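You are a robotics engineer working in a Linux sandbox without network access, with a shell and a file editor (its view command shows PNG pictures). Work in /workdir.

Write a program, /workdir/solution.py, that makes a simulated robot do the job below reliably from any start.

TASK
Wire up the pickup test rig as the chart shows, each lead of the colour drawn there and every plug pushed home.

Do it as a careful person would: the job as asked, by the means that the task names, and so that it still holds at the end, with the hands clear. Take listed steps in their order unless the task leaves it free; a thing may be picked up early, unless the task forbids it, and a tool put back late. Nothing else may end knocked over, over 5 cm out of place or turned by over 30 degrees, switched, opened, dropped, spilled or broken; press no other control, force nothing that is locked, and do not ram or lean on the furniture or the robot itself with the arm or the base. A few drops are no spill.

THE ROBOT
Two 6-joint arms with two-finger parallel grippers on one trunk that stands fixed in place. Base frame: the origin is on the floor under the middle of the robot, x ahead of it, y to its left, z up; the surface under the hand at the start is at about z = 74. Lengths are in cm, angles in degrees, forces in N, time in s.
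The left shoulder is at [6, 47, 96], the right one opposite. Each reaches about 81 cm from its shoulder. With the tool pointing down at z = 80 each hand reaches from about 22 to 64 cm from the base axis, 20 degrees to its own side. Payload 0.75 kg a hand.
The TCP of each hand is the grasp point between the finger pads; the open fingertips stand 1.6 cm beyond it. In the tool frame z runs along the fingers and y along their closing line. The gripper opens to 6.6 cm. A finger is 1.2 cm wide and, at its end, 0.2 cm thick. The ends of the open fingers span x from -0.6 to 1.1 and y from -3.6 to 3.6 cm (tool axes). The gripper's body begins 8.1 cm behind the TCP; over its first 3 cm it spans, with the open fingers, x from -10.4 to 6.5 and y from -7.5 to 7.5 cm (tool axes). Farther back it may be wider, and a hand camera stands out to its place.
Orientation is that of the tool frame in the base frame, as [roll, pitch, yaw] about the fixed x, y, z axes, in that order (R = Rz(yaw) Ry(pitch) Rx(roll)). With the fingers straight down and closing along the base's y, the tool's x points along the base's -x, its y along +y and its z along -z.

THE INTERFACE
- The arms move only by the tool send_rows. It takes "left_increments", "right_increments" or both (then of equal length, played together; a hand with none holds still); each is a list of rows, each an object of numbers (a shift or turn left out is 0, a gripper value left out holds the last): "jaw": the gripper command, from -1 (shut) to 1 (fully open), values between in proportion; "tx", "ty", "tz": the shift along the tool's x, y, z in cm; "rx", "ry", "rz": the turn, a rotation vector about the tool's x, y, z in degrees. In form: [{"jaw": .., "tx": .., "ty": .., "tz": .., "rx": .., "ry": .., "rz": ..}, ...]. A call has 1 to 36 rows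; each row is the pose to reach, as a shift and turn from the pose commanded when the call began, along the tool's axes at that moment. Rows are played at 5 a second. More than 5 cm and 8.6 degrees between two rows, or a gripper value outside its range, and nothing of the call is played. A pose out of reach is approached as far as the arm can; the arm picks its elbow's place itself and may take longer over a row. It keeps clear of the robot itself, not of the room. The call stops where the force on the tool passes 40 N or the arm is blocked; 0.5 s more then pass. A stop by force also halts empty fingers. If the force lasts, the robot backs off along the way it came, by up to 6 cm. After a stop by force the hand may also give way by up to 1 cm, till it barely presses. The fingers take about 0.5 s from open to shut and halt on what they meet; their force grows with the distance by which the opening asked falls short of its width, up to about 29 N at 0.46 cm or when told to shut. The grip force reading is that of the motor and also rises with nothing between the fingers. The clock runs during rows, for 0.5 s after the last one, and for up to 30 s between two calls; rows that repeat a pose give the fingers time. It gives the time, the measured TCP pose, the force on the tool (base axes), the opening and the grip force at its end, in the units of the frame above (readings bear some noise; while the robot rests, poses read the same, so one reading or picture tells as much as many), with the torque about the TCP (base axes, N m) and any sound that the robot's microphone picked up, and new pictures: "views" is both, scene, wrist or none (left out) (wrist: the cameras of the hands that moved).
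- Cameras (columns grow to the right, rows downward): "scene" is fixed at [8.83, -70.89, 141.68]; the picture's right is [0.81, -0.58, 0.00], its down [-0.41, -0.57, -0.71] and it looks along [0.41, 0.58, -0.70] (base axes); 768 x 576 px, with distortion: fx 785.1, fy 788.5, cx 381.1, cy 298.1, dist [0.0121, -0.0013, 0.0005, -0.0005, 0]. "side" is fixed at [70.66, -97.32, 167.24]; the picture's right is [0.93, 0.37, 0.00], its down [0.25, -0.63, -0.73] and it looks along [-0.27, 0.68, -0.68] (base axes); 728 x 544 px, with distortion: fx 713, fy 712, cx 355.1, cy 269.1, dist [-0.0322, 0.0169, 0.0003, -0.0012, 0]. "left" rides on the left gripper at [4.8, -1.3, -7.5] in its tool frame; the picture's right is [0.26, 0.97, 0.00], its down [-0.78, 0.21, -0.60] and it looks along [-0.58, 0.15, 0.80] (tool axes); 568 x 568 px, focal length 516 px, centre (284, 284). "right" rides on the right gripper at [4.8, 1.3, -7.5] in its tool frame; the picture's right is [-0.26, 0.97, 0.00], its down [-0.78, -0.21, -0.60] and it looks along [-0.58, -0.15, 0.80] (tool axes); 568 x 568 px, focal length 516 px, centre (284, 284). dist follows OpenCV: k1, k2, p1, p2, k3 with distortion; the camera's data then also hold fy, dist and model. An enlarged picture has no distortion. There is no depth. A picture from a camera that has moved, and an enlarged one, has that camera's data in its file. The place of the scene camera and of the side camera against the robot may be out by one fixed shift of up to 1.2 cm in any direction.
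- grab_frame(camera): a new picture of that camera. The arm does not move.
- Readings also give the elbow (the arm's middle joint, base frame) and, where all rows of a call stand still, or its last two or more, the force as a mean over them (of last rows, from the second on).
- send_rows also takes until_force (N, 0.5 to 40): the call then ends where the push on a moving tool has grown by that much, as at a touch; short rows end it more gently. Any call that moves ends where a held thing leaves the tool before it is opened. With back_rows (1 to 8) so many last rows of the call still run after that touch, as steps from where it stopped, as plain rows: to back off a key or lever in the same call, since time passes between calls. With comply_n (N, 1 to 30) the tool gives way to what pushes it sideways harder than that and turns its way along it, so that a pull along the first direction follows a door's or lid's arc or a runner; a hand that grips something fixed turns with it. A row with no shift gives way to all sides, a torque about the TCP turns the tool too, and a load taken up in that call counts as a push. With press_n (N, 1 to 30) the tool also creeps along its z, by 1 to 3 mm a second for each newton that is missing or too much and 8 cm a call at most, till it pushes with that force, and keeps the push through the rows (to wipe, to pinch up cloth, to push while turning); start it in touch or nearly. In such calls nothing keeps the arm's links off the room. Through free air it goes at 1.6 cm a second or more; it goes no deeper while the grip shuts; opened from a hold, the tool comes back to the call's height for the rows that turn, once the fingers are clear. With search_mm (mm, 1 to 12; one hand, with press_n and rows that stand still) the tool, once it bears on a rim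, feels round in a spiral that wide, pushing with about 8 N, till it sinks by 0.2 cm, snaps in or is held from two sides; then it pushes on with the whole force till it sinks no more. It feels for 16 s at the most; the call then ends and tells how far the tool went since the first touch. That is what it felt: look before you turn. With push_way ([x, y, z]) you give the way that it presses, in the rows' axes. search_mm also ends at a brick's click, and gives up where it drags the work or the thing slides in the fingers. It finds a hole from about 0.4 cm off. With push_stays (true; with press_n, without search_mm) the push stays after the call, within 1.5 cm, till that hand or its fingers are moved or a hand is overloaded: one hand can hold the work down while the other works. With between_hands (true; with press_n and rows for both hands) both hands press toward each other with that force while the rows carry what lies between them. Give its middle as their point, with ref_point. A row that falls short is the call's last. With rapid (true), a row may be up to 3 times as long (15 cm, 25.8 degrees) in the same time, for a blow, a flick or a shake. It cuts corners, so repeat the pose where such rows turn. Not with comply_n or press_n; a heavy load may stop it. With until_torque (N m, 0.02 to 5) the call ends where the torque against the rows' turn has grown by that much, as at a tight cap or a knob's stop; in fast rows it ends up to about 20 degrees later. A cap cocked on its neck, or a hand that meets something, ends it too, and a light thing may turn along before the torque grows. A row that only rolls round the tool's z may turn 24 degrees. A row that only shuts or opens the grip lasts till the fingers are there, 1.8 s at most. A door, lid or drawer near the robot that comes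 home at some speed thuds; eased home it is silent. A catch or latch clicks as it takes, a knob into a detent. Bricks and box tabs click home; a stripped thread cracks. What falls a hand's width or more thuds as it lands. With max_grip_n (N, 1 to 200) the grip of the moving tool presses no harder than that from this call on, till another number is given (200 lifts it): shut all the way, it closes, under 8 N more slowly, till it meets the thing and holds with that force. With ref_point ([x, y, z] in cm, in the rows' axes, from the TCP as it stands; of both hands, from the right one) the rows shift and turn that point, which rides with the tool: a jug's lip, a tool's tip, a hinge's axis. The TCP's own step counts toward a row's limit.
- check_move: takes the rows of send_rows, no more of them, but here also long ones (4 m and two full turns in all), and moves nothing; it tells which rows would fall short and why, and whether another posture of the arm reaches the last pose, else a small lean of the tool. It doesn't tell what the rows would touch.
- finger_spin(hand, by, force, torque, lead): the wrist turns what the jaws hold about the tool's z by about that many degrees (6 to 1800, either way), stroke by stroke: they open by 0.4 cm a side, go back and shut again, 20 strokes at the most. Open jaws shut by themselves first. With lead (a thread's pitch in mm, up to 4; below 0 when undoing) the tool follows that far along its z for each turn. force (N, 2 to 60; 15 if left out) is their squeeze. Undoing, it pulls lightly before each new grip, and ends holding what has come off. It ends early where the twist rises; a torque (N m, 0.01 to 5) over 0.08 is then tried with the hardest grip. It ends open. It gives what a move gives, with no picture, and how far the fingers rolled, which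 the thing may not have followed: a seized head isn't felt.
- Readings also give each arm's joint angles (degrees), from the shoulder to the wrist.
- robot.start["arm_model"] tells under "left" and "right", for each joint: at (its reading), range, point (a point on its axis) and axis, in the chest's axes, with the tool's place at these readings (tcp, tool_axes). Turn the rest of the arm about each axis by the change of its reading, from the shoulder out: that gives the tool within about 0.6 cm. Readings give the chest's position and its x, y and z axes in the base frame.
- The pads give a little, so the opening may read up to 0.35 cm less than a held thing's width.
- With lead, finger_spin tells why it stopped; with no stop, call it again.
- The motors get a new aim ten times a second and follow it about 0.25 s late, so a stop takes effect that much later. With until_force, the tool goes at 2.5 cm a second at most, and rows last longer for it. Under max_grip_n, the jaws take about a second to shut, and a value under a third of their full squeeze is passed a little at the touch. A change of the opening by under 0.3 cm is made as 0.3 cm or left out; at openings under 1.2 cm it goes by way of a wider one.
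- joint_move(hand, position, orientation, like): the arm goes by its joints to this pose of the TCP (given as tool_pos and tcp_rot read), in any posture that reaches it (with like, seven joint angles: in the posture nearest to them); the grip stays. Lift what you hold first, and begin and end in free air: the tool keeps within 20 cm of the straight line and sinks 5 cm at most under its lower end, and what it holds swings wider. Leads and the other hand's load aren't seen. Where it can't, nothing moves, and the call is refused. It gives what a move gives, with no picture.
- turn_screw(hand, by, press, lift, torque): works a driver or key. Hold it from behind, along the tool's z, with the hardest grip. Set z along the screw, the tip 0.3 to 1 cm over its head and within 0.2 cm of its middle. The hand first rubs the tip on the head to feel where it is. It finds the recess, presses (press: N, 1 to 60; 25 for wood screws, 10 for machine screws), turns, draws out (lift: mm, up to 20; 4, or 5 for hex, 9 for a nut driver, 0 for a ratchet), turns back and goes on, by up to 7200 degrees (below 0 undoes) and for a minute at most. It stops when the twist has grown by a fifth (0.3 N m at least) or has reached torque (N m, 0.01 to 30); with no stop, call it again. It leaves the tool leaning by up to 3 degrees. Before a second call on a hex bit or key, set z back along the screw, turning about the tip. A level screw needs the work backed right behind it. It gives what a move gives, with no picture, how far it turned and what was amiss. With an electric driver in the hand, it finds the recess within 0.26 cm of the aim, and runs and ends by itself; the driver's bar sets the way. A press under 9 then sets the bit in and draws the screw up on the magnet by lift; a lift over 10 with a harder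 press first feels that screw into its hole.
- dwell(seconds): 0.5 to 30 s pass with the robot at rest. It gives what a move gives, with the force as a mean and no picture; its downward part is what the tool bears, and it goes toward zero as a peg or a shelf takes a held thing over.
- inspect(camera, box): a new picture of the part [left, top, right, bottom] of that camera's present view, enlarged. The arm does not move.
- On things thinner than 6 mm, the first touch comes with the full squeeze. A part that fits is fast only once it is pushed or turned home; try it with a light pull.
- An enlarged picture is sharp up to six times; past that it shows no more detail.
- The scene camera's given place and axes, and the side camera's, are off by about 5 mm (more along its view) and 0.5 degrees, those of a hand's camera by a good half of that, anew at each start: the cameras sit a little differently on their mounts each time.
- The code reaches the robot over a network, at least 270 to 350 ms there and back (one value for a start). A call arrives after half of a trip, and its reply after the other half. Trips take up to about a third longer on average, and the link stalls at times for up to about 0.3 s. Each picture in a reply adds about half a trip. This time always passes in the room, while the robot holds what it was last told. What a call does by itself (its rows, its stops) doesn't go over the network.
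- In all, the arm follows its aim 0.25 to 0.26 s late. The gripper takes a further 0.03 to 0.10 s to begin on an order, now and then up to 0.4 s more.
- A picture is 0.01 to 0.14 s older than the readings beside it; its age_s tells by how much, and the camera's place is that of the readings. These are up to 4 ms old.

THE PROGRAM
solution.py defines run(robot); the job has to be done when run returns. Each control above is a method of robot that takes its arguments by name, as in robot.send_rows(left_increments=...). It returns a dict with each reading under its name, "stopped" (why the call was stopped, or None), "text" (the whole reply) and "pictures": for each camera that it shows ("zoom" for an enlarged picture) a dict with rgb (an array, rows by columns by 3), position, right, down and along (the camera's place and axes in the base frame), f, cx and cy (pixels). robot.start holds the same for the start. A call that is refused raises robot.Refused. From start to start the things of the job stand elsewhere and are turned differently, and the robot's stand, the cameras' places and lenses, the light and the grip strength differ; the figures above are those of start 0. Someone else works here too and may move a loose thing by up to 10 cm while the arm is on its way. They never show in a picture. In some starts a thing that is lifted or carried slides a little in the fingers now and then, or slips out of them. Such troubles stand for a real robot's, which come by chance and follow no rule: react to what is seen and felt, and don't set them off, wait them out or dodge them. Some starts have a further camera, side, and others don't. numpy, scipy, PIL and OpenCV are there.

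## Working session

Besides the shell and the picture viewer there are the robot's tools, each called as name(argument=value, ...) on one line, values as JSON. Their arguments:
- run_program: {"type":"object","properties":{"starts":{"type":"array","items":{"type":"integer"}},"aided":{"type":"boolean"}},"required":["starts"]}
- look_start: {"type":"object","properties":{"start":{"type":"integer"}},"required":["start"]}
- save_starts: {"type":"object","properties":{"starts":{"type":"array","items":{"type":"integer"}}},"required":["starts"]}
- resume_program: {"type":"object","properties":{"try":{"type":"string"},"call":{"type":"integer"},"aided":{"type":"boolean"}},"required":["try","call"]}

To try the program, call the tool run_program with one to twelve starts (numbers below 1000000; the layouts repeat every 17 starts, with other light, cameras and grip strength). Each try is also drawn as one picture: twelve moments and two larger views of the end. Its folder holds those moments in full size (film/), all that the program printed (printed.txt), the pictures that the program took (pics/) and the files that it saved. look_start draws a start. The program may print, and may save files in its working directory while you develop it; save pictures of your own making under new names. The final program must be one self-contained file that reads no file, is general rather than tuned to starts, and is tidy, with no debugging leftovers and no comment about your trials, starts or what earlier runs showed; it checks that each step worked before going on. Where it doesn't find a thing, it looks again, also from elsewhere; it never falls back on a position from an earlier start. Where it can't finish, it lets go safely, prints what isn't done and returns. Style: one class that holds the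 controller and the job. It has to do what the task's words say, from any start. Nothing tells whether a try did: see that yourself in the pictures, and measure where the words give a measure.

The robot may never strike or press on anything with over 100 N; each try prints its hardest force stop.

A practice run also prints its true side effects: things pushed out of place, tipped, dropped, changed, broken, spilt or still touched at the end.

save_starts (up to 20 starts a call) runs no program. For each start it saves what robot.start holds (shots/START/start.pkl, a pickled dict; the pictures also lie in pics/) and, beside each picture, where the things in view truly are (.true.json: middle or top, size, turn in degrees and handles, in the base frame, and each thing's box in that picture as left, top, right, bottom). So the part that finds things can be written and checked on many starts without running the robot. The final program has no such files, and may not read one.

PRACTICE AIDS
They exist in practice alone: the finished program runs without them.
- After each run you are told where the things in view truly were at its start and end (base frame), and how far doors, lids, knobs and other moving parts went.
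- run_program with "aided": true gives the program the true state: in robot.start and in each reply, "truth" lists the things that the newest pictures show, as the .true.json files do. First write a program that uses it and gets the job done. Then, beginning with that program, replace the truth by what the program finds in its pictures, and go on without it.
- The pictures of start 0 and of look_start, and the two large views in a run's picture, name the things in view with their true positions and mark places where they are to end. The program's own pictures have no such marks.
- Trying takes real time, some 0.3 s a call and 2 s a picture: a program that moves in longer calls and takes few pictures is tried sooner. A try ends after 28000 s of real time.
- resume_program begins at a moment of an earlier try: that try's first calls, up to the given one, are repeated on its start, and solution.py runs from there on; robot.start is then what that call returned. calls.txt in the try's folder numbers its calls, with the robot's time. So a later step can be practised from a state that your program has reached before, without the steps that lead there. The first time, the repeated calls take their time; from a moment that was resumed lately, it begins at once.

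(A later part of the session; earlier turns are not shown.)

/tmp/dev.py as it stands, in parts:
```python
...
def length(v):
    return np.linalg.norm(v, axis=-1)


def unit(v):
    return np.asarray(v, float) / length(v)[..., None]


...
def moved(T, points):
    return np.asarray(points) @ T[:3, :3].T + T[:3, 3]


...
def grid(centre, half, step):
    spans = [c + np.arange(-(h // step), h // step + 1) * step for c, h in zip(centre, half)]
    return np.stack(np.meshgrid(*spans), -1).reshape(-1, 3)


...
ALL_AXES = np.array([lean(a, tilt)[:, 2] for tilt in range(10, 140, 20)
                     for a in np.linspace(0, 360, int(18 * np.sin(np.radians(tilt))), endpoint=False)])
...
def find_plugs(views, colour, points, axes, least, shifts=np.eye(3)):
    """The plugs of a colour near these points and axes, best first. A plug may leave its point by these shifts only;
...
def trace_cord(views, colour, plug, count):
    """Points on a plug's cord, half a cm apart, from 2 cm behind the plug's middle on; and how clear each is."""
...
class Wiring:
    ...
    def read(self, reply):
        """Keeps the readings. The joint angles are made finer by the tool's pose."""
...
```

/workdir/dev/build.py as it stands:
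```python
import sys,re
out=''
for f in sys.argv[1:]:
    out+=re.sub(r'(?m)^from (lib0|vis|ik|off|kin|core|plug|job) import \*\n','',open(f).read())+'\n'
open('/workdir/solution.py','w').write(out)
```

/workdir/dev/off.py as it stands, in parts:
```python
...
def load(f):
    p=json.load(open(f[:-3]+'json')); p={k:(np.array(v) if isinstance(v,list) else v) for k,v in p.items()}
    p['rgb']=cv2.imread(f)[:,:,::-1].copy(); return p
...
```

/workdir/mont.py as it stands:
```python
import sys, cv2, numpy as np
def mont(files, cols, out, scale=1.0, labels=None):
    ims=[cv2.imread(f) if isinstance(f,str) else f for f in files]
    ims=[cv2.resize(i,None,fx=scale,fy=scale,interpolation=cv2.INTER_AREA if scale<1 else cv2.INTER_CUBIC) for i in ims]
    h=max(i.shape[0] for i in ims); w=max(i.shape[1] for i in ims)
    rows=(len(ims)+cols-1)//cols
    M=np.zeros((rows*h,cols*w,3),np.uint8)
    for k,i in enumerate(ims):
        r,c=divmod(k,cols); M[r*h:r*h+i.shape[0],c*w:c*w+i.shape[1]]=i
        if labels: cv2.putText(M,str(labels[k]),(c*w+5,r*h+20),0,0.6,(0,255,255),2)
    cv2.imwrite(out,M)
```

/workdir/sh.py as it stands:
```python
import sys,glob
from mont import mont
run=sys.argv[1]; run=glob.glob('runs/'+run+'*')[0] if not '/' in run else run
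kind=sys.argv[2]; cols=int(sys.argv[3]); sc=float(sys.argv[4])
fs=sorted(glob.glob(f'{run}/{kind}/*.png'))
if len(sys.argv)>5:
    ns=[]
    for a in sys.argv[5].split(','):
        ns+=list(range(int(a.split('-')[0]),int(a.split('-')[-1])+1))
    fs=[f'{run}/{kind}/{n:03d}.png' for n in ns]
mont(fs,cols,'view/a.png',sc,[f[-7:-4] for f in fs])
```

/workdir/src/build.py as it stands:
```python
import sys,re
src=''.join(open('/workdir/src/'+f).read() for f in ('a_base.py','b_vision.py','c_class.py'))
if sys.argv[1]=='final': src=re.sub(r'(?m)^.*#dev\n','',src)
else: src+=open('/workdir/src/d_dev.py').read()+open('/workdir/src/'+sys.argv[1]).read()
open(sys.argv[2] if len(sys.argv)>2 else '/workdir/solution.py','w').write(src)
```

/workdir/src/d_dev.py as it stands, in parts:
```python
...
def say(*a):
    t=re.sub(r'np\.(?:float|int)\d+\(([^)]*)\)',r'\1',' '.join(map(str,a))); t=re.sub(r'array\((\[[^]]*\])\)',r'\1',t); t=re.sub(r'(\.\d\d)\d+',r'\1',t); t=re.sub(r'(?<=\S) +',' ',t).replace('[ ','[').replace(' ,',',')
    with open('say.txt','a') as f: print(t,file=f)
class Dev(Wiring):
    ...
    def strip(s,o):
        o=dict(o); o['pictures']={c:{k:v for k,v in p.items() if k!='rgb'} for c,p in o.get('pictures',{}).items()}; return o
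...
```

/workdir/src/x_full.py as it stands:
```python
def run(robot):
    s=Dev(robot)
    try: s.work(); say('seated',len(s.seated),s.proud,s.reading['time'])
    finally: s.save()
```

View /workdir/view/a.png

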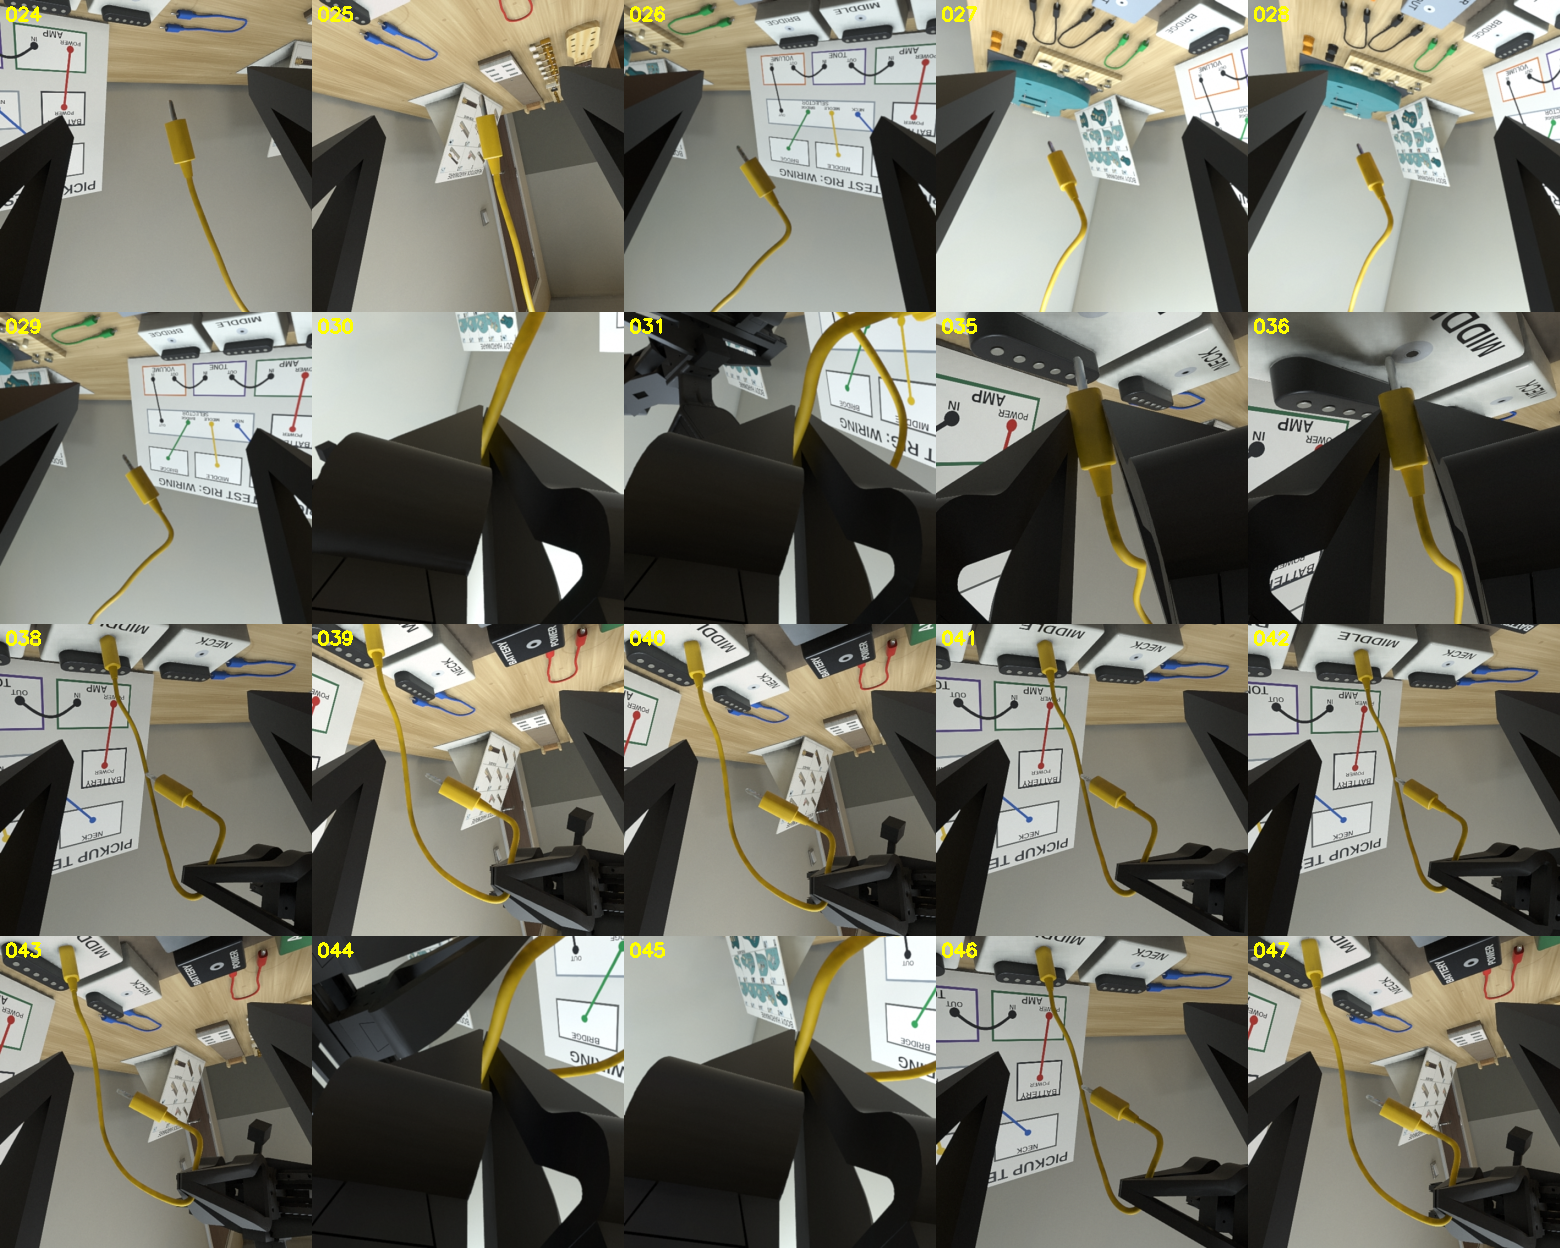

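```bash
cd /workdir; sed -n 50,125p runs/029_start19/say.txt | cut -c1-200; python3 - <<'E'
import pickle
L=pickle.load(open('runs/029_start19/log.pkl','rb'))
for i in range(80,94):
    n,k,o=L[i]
    if 'time' in o: print(i,n,len(k.get('right_increments',[])),o['right_tool_pos'],o['right_tcp_rot'],o['right_contact_force'],o['right_gripper_width'],o['left_tool_pos'],o['left_tcp_rot'],[ (t['name'],t.get('centre')) for t in o.get('truth',[]) if t['name']=='yellow plug'])
E
```

```text
  shot 1
 step yellow ['selector middle'] holds False False cord left call 99 t 291.6
  hanging [46, 47] []
  hanging [48, 49] [([2.24, 0.74, 1.8 ], [0.65, -0.39, -0.65], 0.64)]
FAIL the right hand holds no plug call 110 [0.13, 0.0]
  shot 2
 step yellow ['selector middle'] holds False False cord left call 116 t 333.0
  hanging [52, 53] []
  hanging [54, 55] [([2.28, 0.83, 1.92], [0.68, -0.35, -0.64], 0.65)]
FAIL the right hand holds no plug call 127 [0.11, 0.0]
  shot 3
 step yellow ['selector middle'] holds False False cord left call 133 t 374.5
  hanging [58, 59] []
  hanging [60, 61] [([2.22, 0.78, 1.76], [0.71, -0.29, -0.64], 0.66)]
FAIL the right hand holds no plug call 144 [0.11, 0.0]
  shot 4
 step yellow ['selector middle'] holds False False cord left call 150 t 417.2
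  hanging [64, 65] []
  hanging [66, 67] [([2.13, 0.99, 1.13], [0.69, -0.35, -0.64], 0.65)]
FAIL the right hand holds no plug call 161 [0.13, 0.0]
  shot 5
 step yellow ['selector middle'] holds False False cord left call 167 t 459.4
  hanging [70, 71] []
  hanging [72, 73] [([1.92, 0.3, 2.13], [0.66, -0.37, -0.65], 0.63)]
FAIL the right hand holds no plug call 178 [0.13, 0.0]
  shot 6
 step yellow ['selector middle'] holds False False cord left call 184 t 501.5
  hanging [76, 77] []
  hanging [78, 79] [([2.17, 0.83, 1.64], [0.68, -0.32, -0.65], 0.65)]
FAIL the right hand holds no plug call 195 [0.13, 0.0]
  shot 7
 step yellow ['selector middle'] holds False False cord left call 201 t 543.5
  hanging [82, 83] []
  hanging [84, 85] [([1.99, 0.6, 1.84], [0.63, -0.41, -0.66], 0.66)]
FAIL the right hand holds no plug call 212 [0.11, 0.0]
  shot 8
   TEXT ['heard: thud']
== namespace(colour='blue', sockets=('selector neck', 'neck pickup'), side='left', carried=False, worker='left') t 596.3
 step blue ['selector neck', 'neck pickup'] holds False False cord None call 222 t 596.3
  found ['left'] [87, 88, 89] [([69.61, 22.86, 74.6 ], [0.11, -0.99, 0. ], 0.61), ([73.58, 23.27, 74.6 ], [0.12, -0.99, 0. ], 0.61)]
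  option -6.7 [69.61 22.86 74.6 ] pick_plug left
  pick view 90 [([0.08, -0.14, 0. ], 0.61)]
  pick view 91 [([-0.09, 0.09, 0. ], 0.61)]
  closed 1.12 opening 3.4 at [0.57 0.57 -0.06]
 step blue ['selector neck', 'neck pickup'] holds True False cord None call 234 t 630.9
  hanging [92, 93] [([3.24, 0.28, -0.49], [-0.04, -0.09, -0.99], 0.75)]
  cord [-0.16 1.14 7.38] 0.78 [-0.07 -0.3 -0.95]
 step blue ['selector neck', 'neck pickup'] holds True False cord right call 242 t 657.6
  approach selector neck -73.57 41.07
  in hand 98 [0.41 0.05 1.39] was [0.3 0. 1.3] tilt 50.0 50.0 0.67
  dry 99 [0.2 -0.25 0.59] hole [0.04 -0.05 0.06] 1.08 q [33.41 45.3 77.01 65.41 36.61 -92.39] bias [-0.21 0.24 -0.2 -0.11 -0. 0.21]
  ref 100 stroke err [0.16 0.05 -0.02] hole [0.18 -0.03 0.04]
  try [0. 0.] got [-0.05 0.02 -0.36]
   press 6.0 tilt 49.66 [-0.01 -0. -0.75] F [-4.65 -1.54 8.9 ] 1.1
   TEXT ['heard: snap']
   press 12.0 tilt 49.66 [-0.04 -0.02 -1.34] F [-1.36 -0.77 11.6 ] 1.1
   press 12.0 tilt 49.66 [-0.01 0. -1.36] F [-11.33 -5.85 19.8 ] 1.1
 step blue ['neck pickup'] holds False False cord right call 260 t 698.4
  hanging [102, 103] [([-0.72, -1.83, 0.08], [-0.06, -0.2, -0.98], 0.73)]
 step blue ['neck pickup'] holds True False cord None call 271 t 720.6
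  approach neck pickup -57.94 41.85
  in hand 106 [0.16 0.04 0.99] was [0.18 -0. 1.01] tilt 51.96 50.0 0.70
  dry 107 [0.46 -0.16 0.54] hole [0.08 -0.02 0.14] 1.08 q [24.48 51.48 67.07 63.52 32.69 -84.71] bias [-0.22 -0.25 0.43 -0.32 0.43 0.5 ]
  ref 108 stroke err [-0.09 -0.03 -0.05] hole [0.2 -0.01 0.09]
  try [0. 0.] got [-0.13 -0.02 -0.34]
   press 6.0 tilt 51.91 [-0.3 0.07 -0.45] F [-4.54 0.24 8.2 ] 1.12
   press 9.0 tilt 51.91 [-0.3 0.03 -0.64] F [-2.64 0.45 10. ] 1.1
   press 12.0 tilt 51.91 [-0.27 0.03 -0.7 ] F [-4.9 0.25 16.1 ] 1.1
   press 15.0 tilt 51.91 [-0.29 0.02 -0.69] F [-4.03 -0.76 17.2 ] 1.1
   press 17.0 tilt 54.41 [-0.19 0.02 -0.72] F [-5.62 -1.58 19.7 ] 1.1
   press 18.0 tilt 51.91 [-0.27 0.02 -0.76] F [-5.92 0.38 21.3 ] 1.08
   press 18.0 tilt 49.41 [-0.41 0.02 -0.8 ] F [-5.99 -1.06 20.6 ] 1.08
   press 18.01 tilt 51.91 [-0.27 0.03 -0.83] F [-7.63 -2.95 22.5 ] 1.08
   press 17.98 tilt 51.91 [-0.29 0.03 -0.83] F [-8.01 -1.44 22.5 ] 1.08
  sleeve 3.55 0.57 109
   press 5.0 tilt 50.0 [-0.07 0. 3.74] F [-5.04 -2.13 7.3 ] 0.57
80 send_rows 0 [56.11, -10.75, 91.36] [-177.5, 48.0, -113.2] [6.7, 3.5, -1.5] 2.19 [57.5, -0.94, 98.24] [170.2, 69.5, 103.4] [('yellow plug', [61.7, -1.5, 79.3]), ('yellow plug', [57.4, -1.0, 92.1])]
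82 send_rows 13 [47.91, -7.2, 91.49] [-177.1, 50.2, -133.9] [5.1, 5.4, -2.7] 6.59 [57.58, -0.98, 98.32] [169.8, 69.6, 103.1] [('yellow plug', [61.7, -1.5, 79.3]), ('yellow plug', [57.4, -1.2, 92.2])]
83 send_rows 14 [52.32, -10.04, 91.25] [-177.6, 47.9, -98.4] [-4.0, -2.2, 0.9] 6.59 [57.61, -1.0, 98.35] [169.6, 69.6, 102.9] [('yellow plug', [61.7, -1.5, 79.3]), ('yellow plug', [57.4, -1.2, 92.2])]
84 send_rows 10 [52.02, -11.27, 90.3] [-179.1, 47.8, -99.7] [7.1, 3.3, -2.1] 6.59 [57.62, -1.01, 98.36] [169.5, 69.6, 102.9] [('yellow plug', [61.7, -1.5, 79.3]), ('yellow plug', [57.4, -1.2, 92.2])]
85 send_rows 20 [47.24, -7.65, 91.5] [-177.2, 50.3, -133.8] [4.1, 5.5, -2.3] 6.59 [57.63, -1.04, 98.38] [169.4, 69.6, 102.8] [('yellow plug', [61.7, -1.5, 79.3]), ('yellow plug', [57.5, -1.2, 92.2])]
86 send_rows 16 [46.34, -8.46, 91.35] [-177.1, 50.2, -133.5] [3.7, 5.1, -2.5] 6.59 [57.64, -1.05, 98.37] [169.4, 69.6, 102.7] [('yellow plug', [61.7, -1.5, 79.3]), ('yellow plug', [57.5, -1.3, 92.2])]
87 send_rows 27 [51.74, -11.85, 91.17] [-178.3, 47.8, -98.4] [-4.9, -2.9, 1.3] 6.59 [57.65, -1.06, 98.35] [169.3, 69.6, 102.7] [('yellow plug', [61.7, -1.5, 79.3]), ('yellow plug', [57.5, -1.3, 92.2])]
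88 send_rows 13 [54.63, -4.1, 92.8] [-125.2, 19.7, -69.0] [-1.4, -1.2, 2.1] 3.59 [57.65, -1.07, 98.33] [169.3, 69.6, 102.7] [('yellow plug', [61.7, -1.5, 79.3]), ('yellow plug', [57.5, -1.3, 92.2])]
89 send_rows 6 [56.63, -1.49, 93.02] [-124.3, 19.5, -69.4] [-5.8, -10.0, 1.2] 3.59 [58.62, 0.04, 98.32] [169.3, 69.6, 103.8] [('yellow plug', [61.7, -1.5, 79.3]), ('yellow plug', [58.4, -0.3, 92.1])]
90 send_rows 2 [56.74, -1.42, 92.98] [-124.4, 19.5, -69.5] [-4.0, -10.5, 1.4] 3.59 [58.76, 0.17, 98.31] [169.2, 69.6, 104.0] [('yellow plug', [61.7, -1.5, 79.3]), ('yellow plug', [58.6, -0.1, 92.1])]
91 send_rows 2 [56.5, -1.4, 92.73] [-125.0, 20.0, -70.0] [6.5, 2.4, -3.4] 3.59 [58.69, 0.08, 98.29] [168.0, 69.5, 102.6] [('yellow plug', [61.7, -1.5, 79.3]), ('yellow plug', [58.5, -0.2, 92.1])]
92 send_rows 3 [56.51, -1.43, 92.75] [-124.7, 20.1, -70.2] [6.4, 1.8, -3.1] 0.0 [58.68, 0.08, 98.28] [168.0, 69.4, 102.5] [('yellow plug', [61.7, -1.5, 79.3]), ('yellow plug', [58.5, -0.2, 92.1])]
```

```bash
cd /workdir; python3 - <<'E'
import json,glob,pickle
for n in (2,9,10,5):
    f=sorted(glob.glob(f'shots/{n}/**/*scene*.true.json',recursive=True))[0]; t=json.load(open(f)); t=t if isinstance(t,list) else t.get('things',t)
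    print(n,[(x['name'],x.get('centre') or x.get('middle')) for x in t if x['name'] in('blue plug','green plug')])
E
grep -h "truly" -r runs/028_start26/*.txt | head -2 | cut -c1-300; ls runs/028_start26 runs/028_start26/pics | head -30
```

```text
2 [('blue plug', [71.7, 22.8, 74.6]), ('blue plug', [67.7, 22.4, 74.6]), ('green plug', [62.3, -27.6, 74.6]), ('green plug', [58.4, -28.2, 74.6])]
9 [('blue plug', [67.3, 21.0, 74.6]), ('blue plug', [63.3, 20.8, 74.6]), ('green plug', [59.9, -30.6, 74.6]), ('green plug', [56.0, -31.3, 74.6])]
10 [('blue plug', [63.0, 29.9, 74.6]), ('blue plug', [61.8, 30.8, 74.6]), ('green plug', [60.1, -22.8, 74.6]), ('green plug', [56.1, -22.5, 74.6])]
5 [('blue plug', [66.1, 25.5, 74.6]), ('blue plug', [62.2, 26.4, 74.6]), ('green plug', [63.2, -27.1, 74.6]), ('green plug', [59.2, -27.0, 74.6])]
runs/028_start26:
before_pM.pkl
calls.txt
film
film.png
pics
printed.txt
say.txt
solution.py
views

runs/028_start26/pics:
000_left.json
000_left.png
000_right.json
000_right.png
000_scene.json
000_scene.png
000_side.json
000_side.png
006_scene.json
006_scene.png
007_left.json
007_left.png
009_left.json
009_left.png
010_left.json
010_left.png
012_left.json
012_left.png
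```

save_starts(starts=[26,36,43,53,60,70,77,87,1009,1026])

```text
shots/26: start.pkl, pics/000_scene.true.json, pics/000_right.true.json, pics/000_left.true.json, pics/000_side.true.json
shots/36: start.pkl, pics/000_scene.true.json, pics/000_right.true.json, pics/000_left.true.json, pics/000_side.true.json
shots/43: start.pkl, pics/000_scene.true.json, pics/000_right.true.json, pics/000_left.true.json, pics/000_side.true.json
shots/53: start.pkl, pics/000_scene.true.json, pics/000_right.true.json, pics/000_left.true.json, pics/000_side.true.json
shots/60: start.pkl, pics/000_scene.true.json, pics/000_right.true.json, pics/000_left.true.json, pics/000_side.true.json
shots/70: start.pkl, pics/000_scene.true.json, pics/000_right.true.json, pics/000_left.true.json, pics/000_side.true.json
shots/77: start.pkl, pics/000_scene.true.json, pics/000_right.true.json, pics/000_left.true.json, pics/000_side.true.json
shots/87: start.pkl, pics/000_scene.true.json, pics/000_right.true.json, pics/000_left.true.json, pics/000_side.true.json
shots/1009: start.pkl, pics/000_scene.true.json, pics/000_right.true.json, pics/000_left.true.json, pics/000_side.true.json
shots/1026: start.pkl, pics/000_scene.true.json, pics/000_right.true.json, pics/000_left.true.json, pics/000_side.true.json
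```

```bash
cd /workdir; python3 - <<'E'
import json,glob,pickle
for n in (2,36,53,70,87,9,26,43,60,77,1009,1026):
    f=sorted(glob.glob(f'shots/{n}/**/*scene*.true.json',recursive=True))[0]; t=json.load(open(f)); t=t if isinstance(t,list) else t.get('things',t)
    print(n,n%17,[(x.get('centre') or x.get('middle'))[:2] for x in t if x['name'] in('blue plug','green plug')])
E
python3 src/t2.py 2>&1 | sed 's/array//g' | cut -c1-200 | sed -n '18,27p'
```

```text
2 2 [[71.7, 22.8], [67.7, 22.4], [62.3, -27.6], [58.4, -28.2]]
36 2 [[71.7, 22.8], [67.7, 22.4], [62.3, -27.6], [58.4, -28.2]]
53 2 [[71.6, 22.8], [67.7, 22.4], [62.3, -27.6], [58.4, -28.2]]
70 2 [[71.7, 22.8], [67.7, 22.4], [62.3, -27.6], [58.4, -28.2]]
87 2 [[71.7, 22.8], [67.7, 22.4], [62.3, -27.6], [58.4, -28.2]]
9 9 [[67.3, 21.0], [63.3, 20.8], [59.9, -30.6], [56.0, -31.3]]
26 9 [[67.3, 21.0], [63.3, 20.8], [59.9, -30.5], [56.0, -31.3]]
43 9 [[67.3, 21.0], [63.3, 20.8], [59.9, -30.6], [56.0, -31.3]]
60 9 [[67.3, 21.0], [63.3, 20.8], [59.9, -30.5], [56.0, -31.3]]
77 9 [[67.3, 21.0], [63.3, 20.8], [59.9, -30.6], [56.0, -31.3]]
1009 6 [[61.8, 34.6], [58.4, 32.8], [61.1, -15.4], [57.6, -17.4]]
1026 6 [[61.8, 34.6], [58.4, 32.8], [61.1, -15.4], [57.6, -17.4]]
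26 [('scene', ([52.3, -5.2]), 13, ([52.9, -5.5])), ('side', ([52.6, -1.5]), 14, ([52.5, -0.5]))]
36 [('scene', ([49.3, -1. ]), 12, ([49.9, -1.7])), ('side', ([50.3, -0.5]), 14, ([50.5, -1.4]))]
43 [('scene', ([51.8, -3.5]), 14, ([53.6, -5.4])), ('side', ([51.6, -1.2]), 14, ([50.9, -2.6]))]
53 [('scene', ([52.8,  0. ]), 14, ([52.8, -0.9])), ('side', ([49.8, -0.8]), 7, ([50.5, -0.9]))]
60 [('scene', ([51. ,  1.2]), 8, ([51.2, -1.7])), ('side', ([50.8, -0.8]), 14, ([50.1,  0.4]))]
70 [('scene', ([51.6, -1.5]), 10, ([52. , -3.3])), ('side', ([52.3, -1.2]), 12, ([51.1, -1.9]))]
77 [('scene', ([50. , -1.8]), 14, ([50.2, -0.3])), ('side', ([51.6, -1. ]), 14, ([51.5, -2.1]))]
87 [('scene', ([49.3, -4.5]), 14, ([50. , -2.9])), ('side', ([53. , -2.2]), 14, ([50.7, -0.2]))]
1009 [('scene', ([46.3,  8.8]), 13, ([46.3,  8.1])), ('side', ([46.3,  8.8]), 14, ([45.6,  7.8]))]
1026 [('scene', ([45.6, 13. ]), 12, ([46.1, 10.9])), ('side', ([47.6,  8.5]), 14, ([46.5,  9.2]))]
```

```bash
cd /workdir; cat > ins.py <<'E'
import sys,glob,re
for d in sorted(glob.glob('runs/'+sys.argv[1]+('_start*' if '_' not in sys.argv[1] else ''))):
    cur=None
    for l in open(d+'/say.txt'):
        x=[float(v) for v in re.findall(r'-?\d+\.?\d*',l)]
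        if l.startswith('  approach'):
            if cur: print(cur)
            cur=f"{d.split('start')[1]:>3} {''.join(w[:3] for w in l.split()[1:3] if w[0].isalpha()):>6} az{x[0]:4.0f}"
        elif cur is None: continue
        elif l.startswith('  in hand'): cur+=f" v{x[0]:.0f} t{x[7]:.0f}"
        elif l.startswith('  dry'): cur+=f" q3={x[10]:.0f} dz{x[3]:.1f} c{x[7]:.1f}"
        elif l.startswith('  ref'): cur+=f" H({x[4]:.1f},{x[6]:.1f})"
        elif l.startswith('  try'): cur+=f" T{-x[4]:.2f}"
        elif l.startswith('   press'): cur+=f" {x[0]:.0f}:{abs(x[4]):.2f}({x[2]:.1f})".replace('0.','.')
        elif 'sleeve' in l: cur+=f' SL{x[1]}'
        elif 'snap' in l: cur+=' *'
        elif 'SHALLOW' in l or 'NO ENTRY' in l or 'FAIL' in l or 'NO SNAP' in l or 'stopped' in l: cur+=' '+l.strip()[:24]
    print(cur)
E
python3 ins.py 029 | cut -c1-330
```

```text
 19 midpic az  63 v34 t49 q3=48 dz1.0 c0.1 H(0.1,0.0) T0.26 6:.70(-.2) 12:.81(-.2) 15:.89(-.2) 17:.94(-.2) 18:1.04(-.3) * 18:1.73(-.5) 12:1.75(-.4) FAIL the right hand hold FAIL the right hand hold FAIL the right hand hold FAIL the right hand hold FAIL the right hand hold FAIL the right hand hold FAIL the right hand hold FAIL th
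 19 selnec az -74 v98 t50 q3=77 dz0.6 c1.1 H(0.2,0.0) T0.36 6:.75(-.0) * 12:1.34(-.0) 12:1.36(-.0)
 19 necpic az -58 v106 t52 q3=67 dz0.5 c1.1 H(0.2,0.1) T0.34 6:.45(-.3) 9:.64(-.3) 12:.70(-.3) 15:.69(-.3) 17:.72(-.2) 18:.76(-.3) 18:.80(-.4) 18:.83(-.3) 18:.83(-.3) SL0.57 5:3.74(-.1) 10:3.60(-.0) 15:3.54(-.1) * 18:3.17(-.1) 12:3.13(.0)
 19 selbri az  75 v121 t53 q3=90 dz0.2 c1.3 H(0.3,-0.1) T0.32 6:.68(-.0) 12:.96(-.0) * 15:1.38(-.0) 12:1.40(-.0)
 19 bripic az  61 v129 t50 q3=73 dz0.7 c1.1 H(0.2,-0.1) T0.45 6:.78(-.0) * 12:1.31(-.0) 12:1.37(.0)
 19 tonout az -82 v143 t51 q3=97 dz0.3 c1.0 H(0.1,0.1) T0.37 6:.68(-.0) 12:.77(-.0) 15:.83(-.0) * 17:1.37(-.1) 12:1.37(-.1)
 19  ampin az -78 v151 t52 q3=110 dz0.2 c0.9 H(0.4,-0.1) T0.40 6:.78(.0) * 12:1.36(-.0) 12:1.37(-.0)
 19  tonin az  85 v165 t52 q3=102 dz0.2 c1.1 H(0.2,-0.1) T0.39 6:.79(-.0) 12:1.00(-.0) * 15:1.37(-.1) 12:1.39(-.0)
 19 volout az  76 v173 t51 q3=116 dz0.3 c1.6 H(0.1,-0.1) T0.35 6:.62(-.1) 12:.88(-.1) * 15:1.37(-.1) 12:1.39(-.1)
 19 selout az  71 v187 t51 q3=99 dz0.4 c1.0 H(0.3,-0.1) T0.03 T0.04 T0.35 6:.70(-.0) 12:.96(-.0) * 15:1.37(-.0) 12:1.39(.0)
 19  volin az  72 v195 t50 q3=124 dz0.1 c1.2 H(0.2,-0.1) T0.42 6:.71(-.0) 12:.90(.0) * 15:1.34(-.0) 12:1.37(-.0)
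 19    bat az -67 v209 t50 q3=95 dz0.3 c1.3 H(0.3,0.0) T0.27 6:.43(-.0) * 12:.90(-.1) 12:.91(-.0)
 19 amppow az -79 v217 t46 q3=113 dz0.0 c1.1 H(0.6,-0.2) T0.38 6:.45(.0) 12:.53(.1) 15:.58(.1) * 17:1.17(-.0) 12:1.18(-.1) TEXT ['stopped in row 5  FAIL stopped in row 5 (l
 19 selmid az  58 v241 t27 FAIL the plug has turned FAIL the left hand holds FAIL the left hand holds FAIL the left hand holds
 19 selmid az  58 v290 t50 q3=88 dz0.8 c0.0 H(-0.1,0.1) T0.08 5:.00(-.0) T0.24 6:.34(-.1) 9:.43(.0) 9:.35(.0) 9:.67(-.2) 12:.68(-.1) 15:.75(-.1) 17:.66(-.1) 18:.79(-.2) 18:.87(-.2) 18:.75(-.1) 18:.81(-.1) SL0.53 5:3.39(-.1) 10:3.24(.0) * 15:2.77(-.1) 12:2.75(-.1) TEXT ['stopped in row 6  FAIL stopped in row 6 (r TEXT ['stopped i
 27 midpic az -70 v28 t52 q3=70 dz0.8 c0.1 H(-0.0,-0.2) T0.41 6:.78(-.0) 12:1.00(-.0) * 15:1.40(-.0) 12:1.41(-.0)
 27 selmid az -83 v36 t51 q3=89 dz0.6 c1.0 H(0.3,-0.2) T0.08 5:.30(-.1) 6:.69(-.0) 12:.96(-.0) * 15:1.40(-.0) 12:1.42(.1) FAIL the plug is no long
 27 selnec az -79 v55 t50 q3=99 dz0.3 c0.7 H(-0.2,-0.1) T0.27 6:.43(.0) 9:.78(-.0) 12:.92(.0) * 15:1.39(-.1) 12:1.41(-.0)
 27 necpic az -67 v63 t51 q3=88 dz0.5 c0.3 H(0.1,-0.3) T0.08 5:.29(-.1) 6:.68(-.0) 12:.98(-.0) * 15:1.40(-.1) 12:1.41(.0)
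 27 selbri az  78 v77 t51 q3=90 dz0.4 c0.1 H(0.1,-0.1) T0.33 6:.69(-.0) 12:1.00(-.0) * 15:1.40(-.1) 12:1.41(-.0)
 27 bripic az  68 v85 t50 q3=76 dz0.6 c1.2 H(0.2,-0.1) T0.39 6:.75(-.0) 12:.98(-.1) * 15:1.36(-.1) 12:1.37(-.0)
 27 tonout az -24 v99 t51 q3=119 dz0.1 c1.4 H(0.1,-0.1) T0.31 6:.64(-.0) 12:.91(-.0) 15:.96(.0) * 17:1.38(-.0) 12:1.38(-.1)
 27  ampin az -79 v107 t51 q3=127 dz0.1 c1.1 H(0.2,-0.2) T0.34 6:.60(-.0) 12:.96(-.0) * 15:1.38(-.1) 12:1.38(-.1)
 27  tonin az  29 v121 t52 q3=104 dz0.3 c1.1 H(0.1,-0.1) T0.11 5:.25(-.1) 6:.71(-.0) 12:.93(-.0) * 15:1.36(-.0) 12:1.37(-.0)
 27 volout az  25 v129 t51 q3=117 dz0.0 c1.1 H(0.3,-0.1) T0.38 6:.75(-.0) 12:.97(.0) * 15:1.40(.0) 12:1.41(.0)
 27 selout az  74 v143 t51 q3=103 dz0.3 c1.5 H(0.2,-0.1) T0.12 5:.31(-.1) 6:.75(-.0) 12:1.01(-.0) * 15:1.38(-.0) 12:1.38(-.0)
 27  volin az  82 v151 t50 q3=122 dz-0.0 c1.6 H(0.2,-0.1) T0.32 6:.41(.0) 9:.74(-.0) 12:.90(-.0) 15:.96(-.0) * 17:1.37(-.0) 12:1.40(-.1)
 27    bat az -67 v165 t51 q3=116 dz0.2 c1.5 H(0.0,-0.2) T0.23 6:.34(-.0) 12:.42(-.0) 15:.46(-.0) * 17:.91(-.1) 12:.92(-.1)
 27 amppow az -70 v173 t50 q3=136 dz-0.1 c1.2 H(0.4,-0.3) T0.29 6:.33(-.0) 12:.40(-.0) 15:.43(-.0) * 17:.94(-.1) 12:.97(-.2)
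```

```bash
cd /workdir; n=$(grep -n "^check" runs/029_start19/say.txt | head -1 | cut -d: -f1); tail -n +$n runs/029_start19/say.txt | grep -v "press\|^  try" | cut -c1-330; grep "^check\|^seated" runs/029_start27/say.txt; ls runs/029_start19/shots | wc -l
```

```text
check {'middle pickup': 0, 'selector neck': 0, 'neck pickup': 0, 'selector bridge': 0, 'bridge pickup': 0, 'tone out': 0, 'amp in': 0, 'tone in': 0, 'volume out': 0, 'selector out': 0, 'volume in': 0, 'battery': 0, 'amp power': 0}
== namespace(colour='yellow', sockets=('middle pickup', 'selector middle'), side='left', carried=False, worker='right') t 1710.0
 step yellow ['selector middle'] holds False False cord None call 669 t 1710.0
  found ['left', 'right'] [228, 229, 230, 231, 232, 233, 234] [([59.6, 4.31, 76.07], [0.31, 0.94, -0.14], 0.7), ([59.09, 3.61, 76.5 ], [-0.47, -0.88, 0.12], 0.6), ([60.24, 4.98, 75.23], [0.44, 0.04, -0.9 ], 0.53), ([58.07, 3.59, 77.78], [-0.59, -0.71, 0.37], 0.51)]
  option 4.7 [56.24 3.92 79.71] pick_cord left
 step yellow ['selector middle'] holds False False cord left call 694 t 1799.0
   TEXT ['heard: pop']
  hanging [237, 238] [([1.2, -2.89, -3.23], [-0.27, 0.43, -0.86], 0.5)]
   TEXT ['stopped in row 5 (left hand): the force on the tool passed its limit at 40 N (the readings are from after the ']
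FAIL stopped in row 5 (left hand): the force on the tool passed its limit at 40 N (the readings are from after the stop); the commanded pose is now the measured one call 704 [2.96, 1.04]
  shot 15
 step yellow ['selector middle'] holds True False cord None call 710 t 1835.7
  approach selector middle 58.40 -1.03
  in hand 241 [-0.03 -0.14 0.78] was [0.2 0. 0.99] tilt 27.03 50.0 0.35
FAIL the plug has turned in the fingers call 714 [2.96, 1.04]
  shot 16
 step yellow ['selector middle'] holds True False cord None call 716 t 1847.5
  hanging [242, 243] [([-0.06, 0.99, 0. ], [0.05, -0.07, -1. ], 0.75), ([1.17, 0.33, -0.34], [-0.03, -0.06, -1. ], 0.58), ([2.2, -0.33, -0.7 ], [-0.08, -0.01, -1. ], 0.48)]
  cord [-1.32 2.1 4.03] 0.64 [0.53 -0.85 0.1 ]
FAIL the left hand holds no cord call 726 [0.27, 3.0]
  shot 17
 step yellow ['selector middle'] holds False False cord None call 735 t 1894.5
  found ['left', 'right'] [245, 246, 247, 248, 249, 250, 251] [([55.54, 2.64, 78.81], [0.88, 0.47, 0.01], 0.7), ([54.62, 2.22, 78.7 ], [-0.94, -0.29, -0.17], 0.51)]
  option 1.1 [50.66 3.35 81.86] pick_cord right
 step yellow ['selector middle'] holds False False cord right call 760 t 1977.6
  hanging [253, 254] []
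  hanging [255, 256] []
  hanging [257, 258] [([2.22, 3.63, 3.87], [0.48, 0.74, -0.48], 0.62)]
  cord [-2.21 -3.21 3.25] 0.79 [-0.07 -0.01 -1. ]
FAIL the left hand holds no cord call 774 [0.23, 3.04]
  shot 18
 step yellow ['selector middle'] holds False False cord None call 783 t 2042.8
  found ['left', 'right'] [260, 261, 262, 263, 264, 265, 266] [([55.94, 1.35, 78.82], [0.68, 0.73, 0.03], 0.7), ([55.29, 0.7, 78.84], [-0.75, -0.66, -0.11], 0.45), ([64.3, -1.08, 80.37], [0.84, 0.3, -0.46], 0.44), ([56.62, 1.87, 78.23], [0.39, -0.06, -0.92], 0.43)]
  option 0.0 [51.24 -1.17 78.88] pick_cord left
FAIL the left hand holds no cord call 809 [0.27, 3.0]
  shot 19
 step yellow ['selector middle'] holds False False cord None call 814 t 2147.3
  found ['left', 'right'] [268, 269, 270, 271, 272, 273, 274] [([58.4, -0.86, 76.73], [0.38, 0.73, -0.57], 0.53)]
  option 4.2 [51.14 -2.48 79.51] pick_cord right
 step yellow ['selector middle'] holds False False cord right call 839 t 2232.3
  hanging [276, 277] []
  hanging [278, 279] [([-0.03, 4.84, 1.48], [0.04, 0.87, -0.49], 0.66)]
  cord [-0.28 -3.78 3.54] 0.77 [0.03 0.2 -0.98]
 step yellow ['selector middle'] holds False False cord left call 851 t 2266.2
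  hanging [282, 283] []
  hanging [284, 285] []
  hanging [286, 287] [([-0.73, 3.36, 1.38], [-0.14, 0.82, -0.55], 0.65)]
 step yellow ['selector middle'] holds True False cord None call 867 t 2313.6
  approach selector middle 58.40 -1.03
  in hand 290 [0.59 0.03 1.04] was [0.5 0. 0.97] tilt 49.90 50.0 0.69
  dry 291 [0.03 -0.63 0.81] hole [0. 0. 0.] 0.00 q [39.01 39.81 88.03 74.12 15.25 -88.98] bias [0.29 0.73 0.08 0.29 0.05 -0.38]
  ref 292 stroke err [0.2 -0.35 0.08] hole [-0.06 -0. 0.08]
  sleeve 3.55 0.53 293
   TEXT ['heard: snap']
   TEXT ['stopped in row 6 (right hand): the force on the tool passed its limit at 40 N (the readings are from after the']
FAIL stopped in row 6 (right hand): the force on the tool passed its limit at 40 N (the readings are from after the stop); the commanded pose is now the measured one call 905 [2.98, 2.15]
  shot 20
   TEXT ['stopped in row 3 (right hand): the force on the tool passed its limit at 41 N (the readings are from after the']
  shot 21
== namespace(colour='blue', sockets=('selector neck', 'neck pickup'), side='left', carried=False, worker='left') t 2421.2
  shot 22
== namespace(colour='green', sockets=('selector bridge', 'bridge pickup'), side='right', carried=False, worker='right') t 2421.2
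  shot 23
== namespace(colour='black', sockets=('tone out', 'amp in'), side='left', carried=False, worker='left') t 2421.2
  shot 24
== namespace(colour='black', sockets=('tone in', 'volume out'), side='right', carried=False, worker='right') t 2421.2
  shot 25
== namespace(colour='black', sockets=('selector out', 'volume in'), side='right', carried=False, worker='right') t 2421.2
  shot 26
== namespace(colour='red', sockets=('battery', 'amp power'), side='left', carried=False, worker='left') t 2421.2
  shot 27
   TEXT ['stopped in row 3 (right hand): the force on the tool passed its limit at 50 N (the readings are from after the']
   TEXT ['stopped in row 3 (right hand): the force on the tool passed its limit at 59 N (the readings are from after the']
seated 14 {} 2432.9
check {'middle pickup': 0, 'selector middle': 0, 'selector neck': 0, 'neck pickup': 0, 'selector bridge': 0, 'bridge pickup': 0, 'tone out': 0, 'amp in': 0, 'tone in': 0, 'volume out': 0, 'selector out': 0, 'volume in': 0, 'battery': 0, 'amp power': 0}
seated 14 {} 1347.8
27
```

```bash
cd /workdir; python3 sh.py runs/029_start19 shots 4 0.62 8,14,15,16,17,18,19,20
```

```text
(no output)
```

View /workdir/view/a.png

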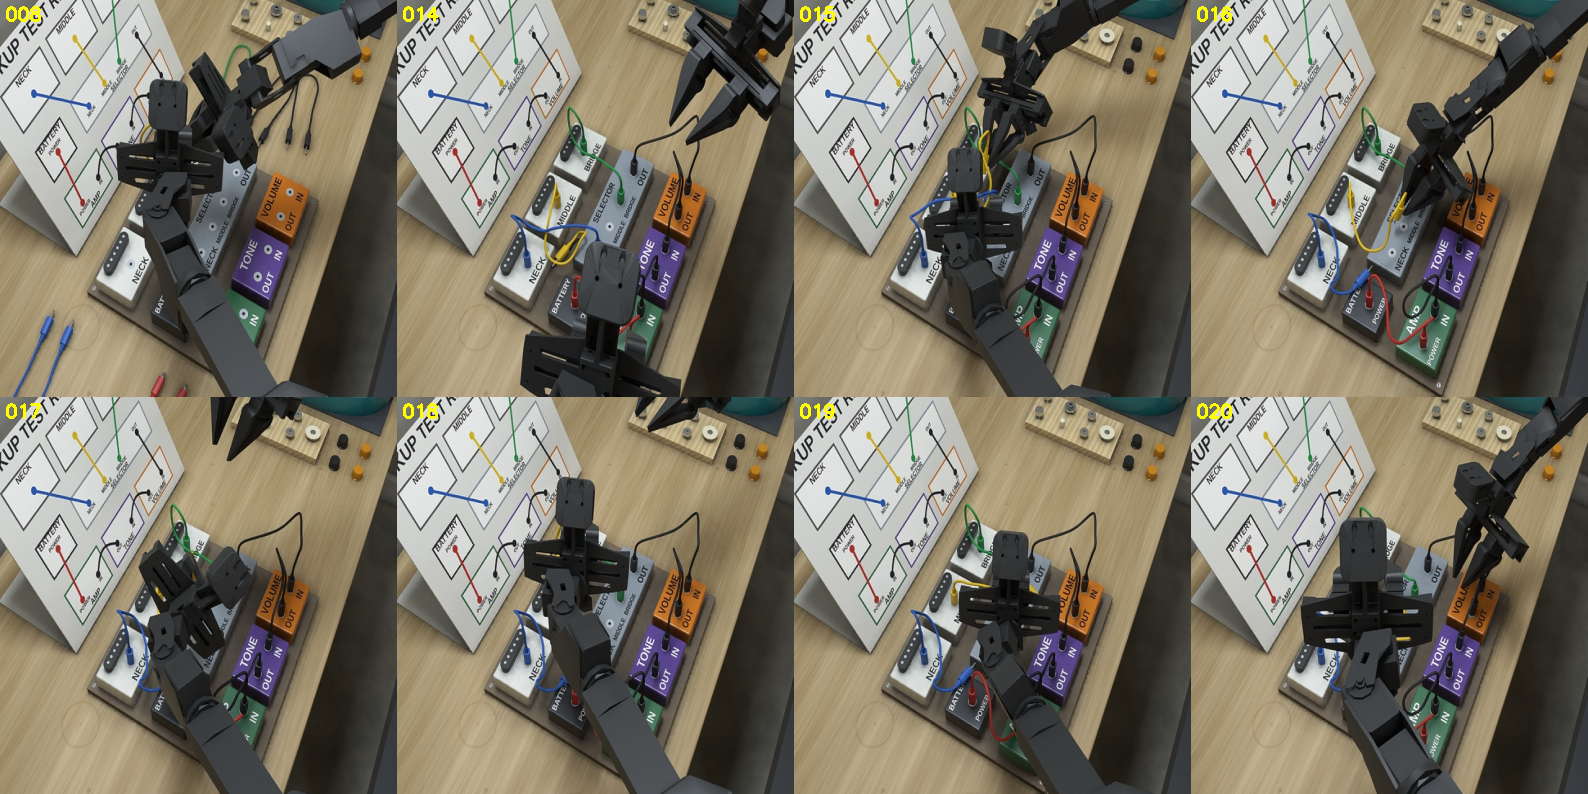

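```bash
cd /workdir; cat > src/off.py <<'E'
import sys,pickle,glob,subprocess
subprocess.run(['python3','/workdir/src/build.py','x_full.py','/tmp/dev.py']); exec(open('/tmp/dev.py').read())
say=lambda *a:print(*a)
def loadv(run,n):
    run=glob.glob('/workdir/runs/'+run)[0]; v=SimpleNamespace(**pickle.load(open(f'{run}/views/{n:03d}.pkl','rb'))); v.rgb=cv2.imread(f'{run}/views/{n:03d}.png')[:,:,::-1].copy(); return v
def savei(im,f='/workdir/view/a.png'): cv2.imwrite(f,np.clip(im,0,255).astype(np.uint8)[:,:,::-1])
E
cat > src/t3.py <<'E'
exec(open('/workdir/src/off.py').read())
for run,ns,col in (('029_start19',(22,23),'yellow'),('029_start19',(28,29),'yellow'),('029_start19',(42,43),'yellow'),('029_start19',(257,258),'yellow'),('029_start19',(278,279),'yellow'),('029_start27',(32,33),'yellow')):
    vs=[loadv(run,n) for n in ns]; g=moved(vs[0].tool,[3,0,9])
    P=find_plugs(vs,col,grid(g,(7,7,7),.35),ALL_AXES[ALL_AXES[:,2]<-.3],.45); p=P[0]
    c,cl=trace_cord(vs,col,p,14); d=c-p.middle; a=-d@p.axis; off=length(d+a[:,None]*p.axis)
    print(ns,p.axis,round(p.score,2),'\n  along',a,'\n  off  ',off,'\n  angle',np.degrees(np.arccos(-unit(np.diff(c,axis=0))@p.axis)).round())
E
python3 src/t3.py; grep -n "step" runs/029_start27/say.txt | sed -n '5,13p'
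```

```text
41: step yellow ['selector middle'] holds True False cord None call 74 t 200.8
55: step blue ['selector neck', 'neck pickup'] holds False False cord None call 95 t 244.1
62: step blue ['selector neck', 'neck pickup'] holds False False cord None call 109 t 287.5
68: step blue ['selector neck', 'neck pickup'] holds True False cord None call 121 t 319.5
71: step blue ['selector neck', 'neck pickup'] holds True False cord right call 129 t 343.5
83: step blue ['neck pickup'] holds False False cord right call 149 t 388.6
85: step blue ['neck pickup'] holds True False cord None call 159 t 410.3
99: step green ['selector bridge', 'bridge pickup'] holds False False cord None call 179 t 454.1
105: step green ['selector bridge', 'bridge pickup'] holds True False cord None call 191 t 487.8Traceback (most recent call last):
  File "/workdir/src/t3.py", line 4, in <module>
    P=find_plugs(vs,col,grid(g,(7,7,7),.35),ALL_AXES[ALL_AXES[:,2]<-.3],.45); p=P[0]
                                                                                ~^^^
IndexError: list index out of range
```

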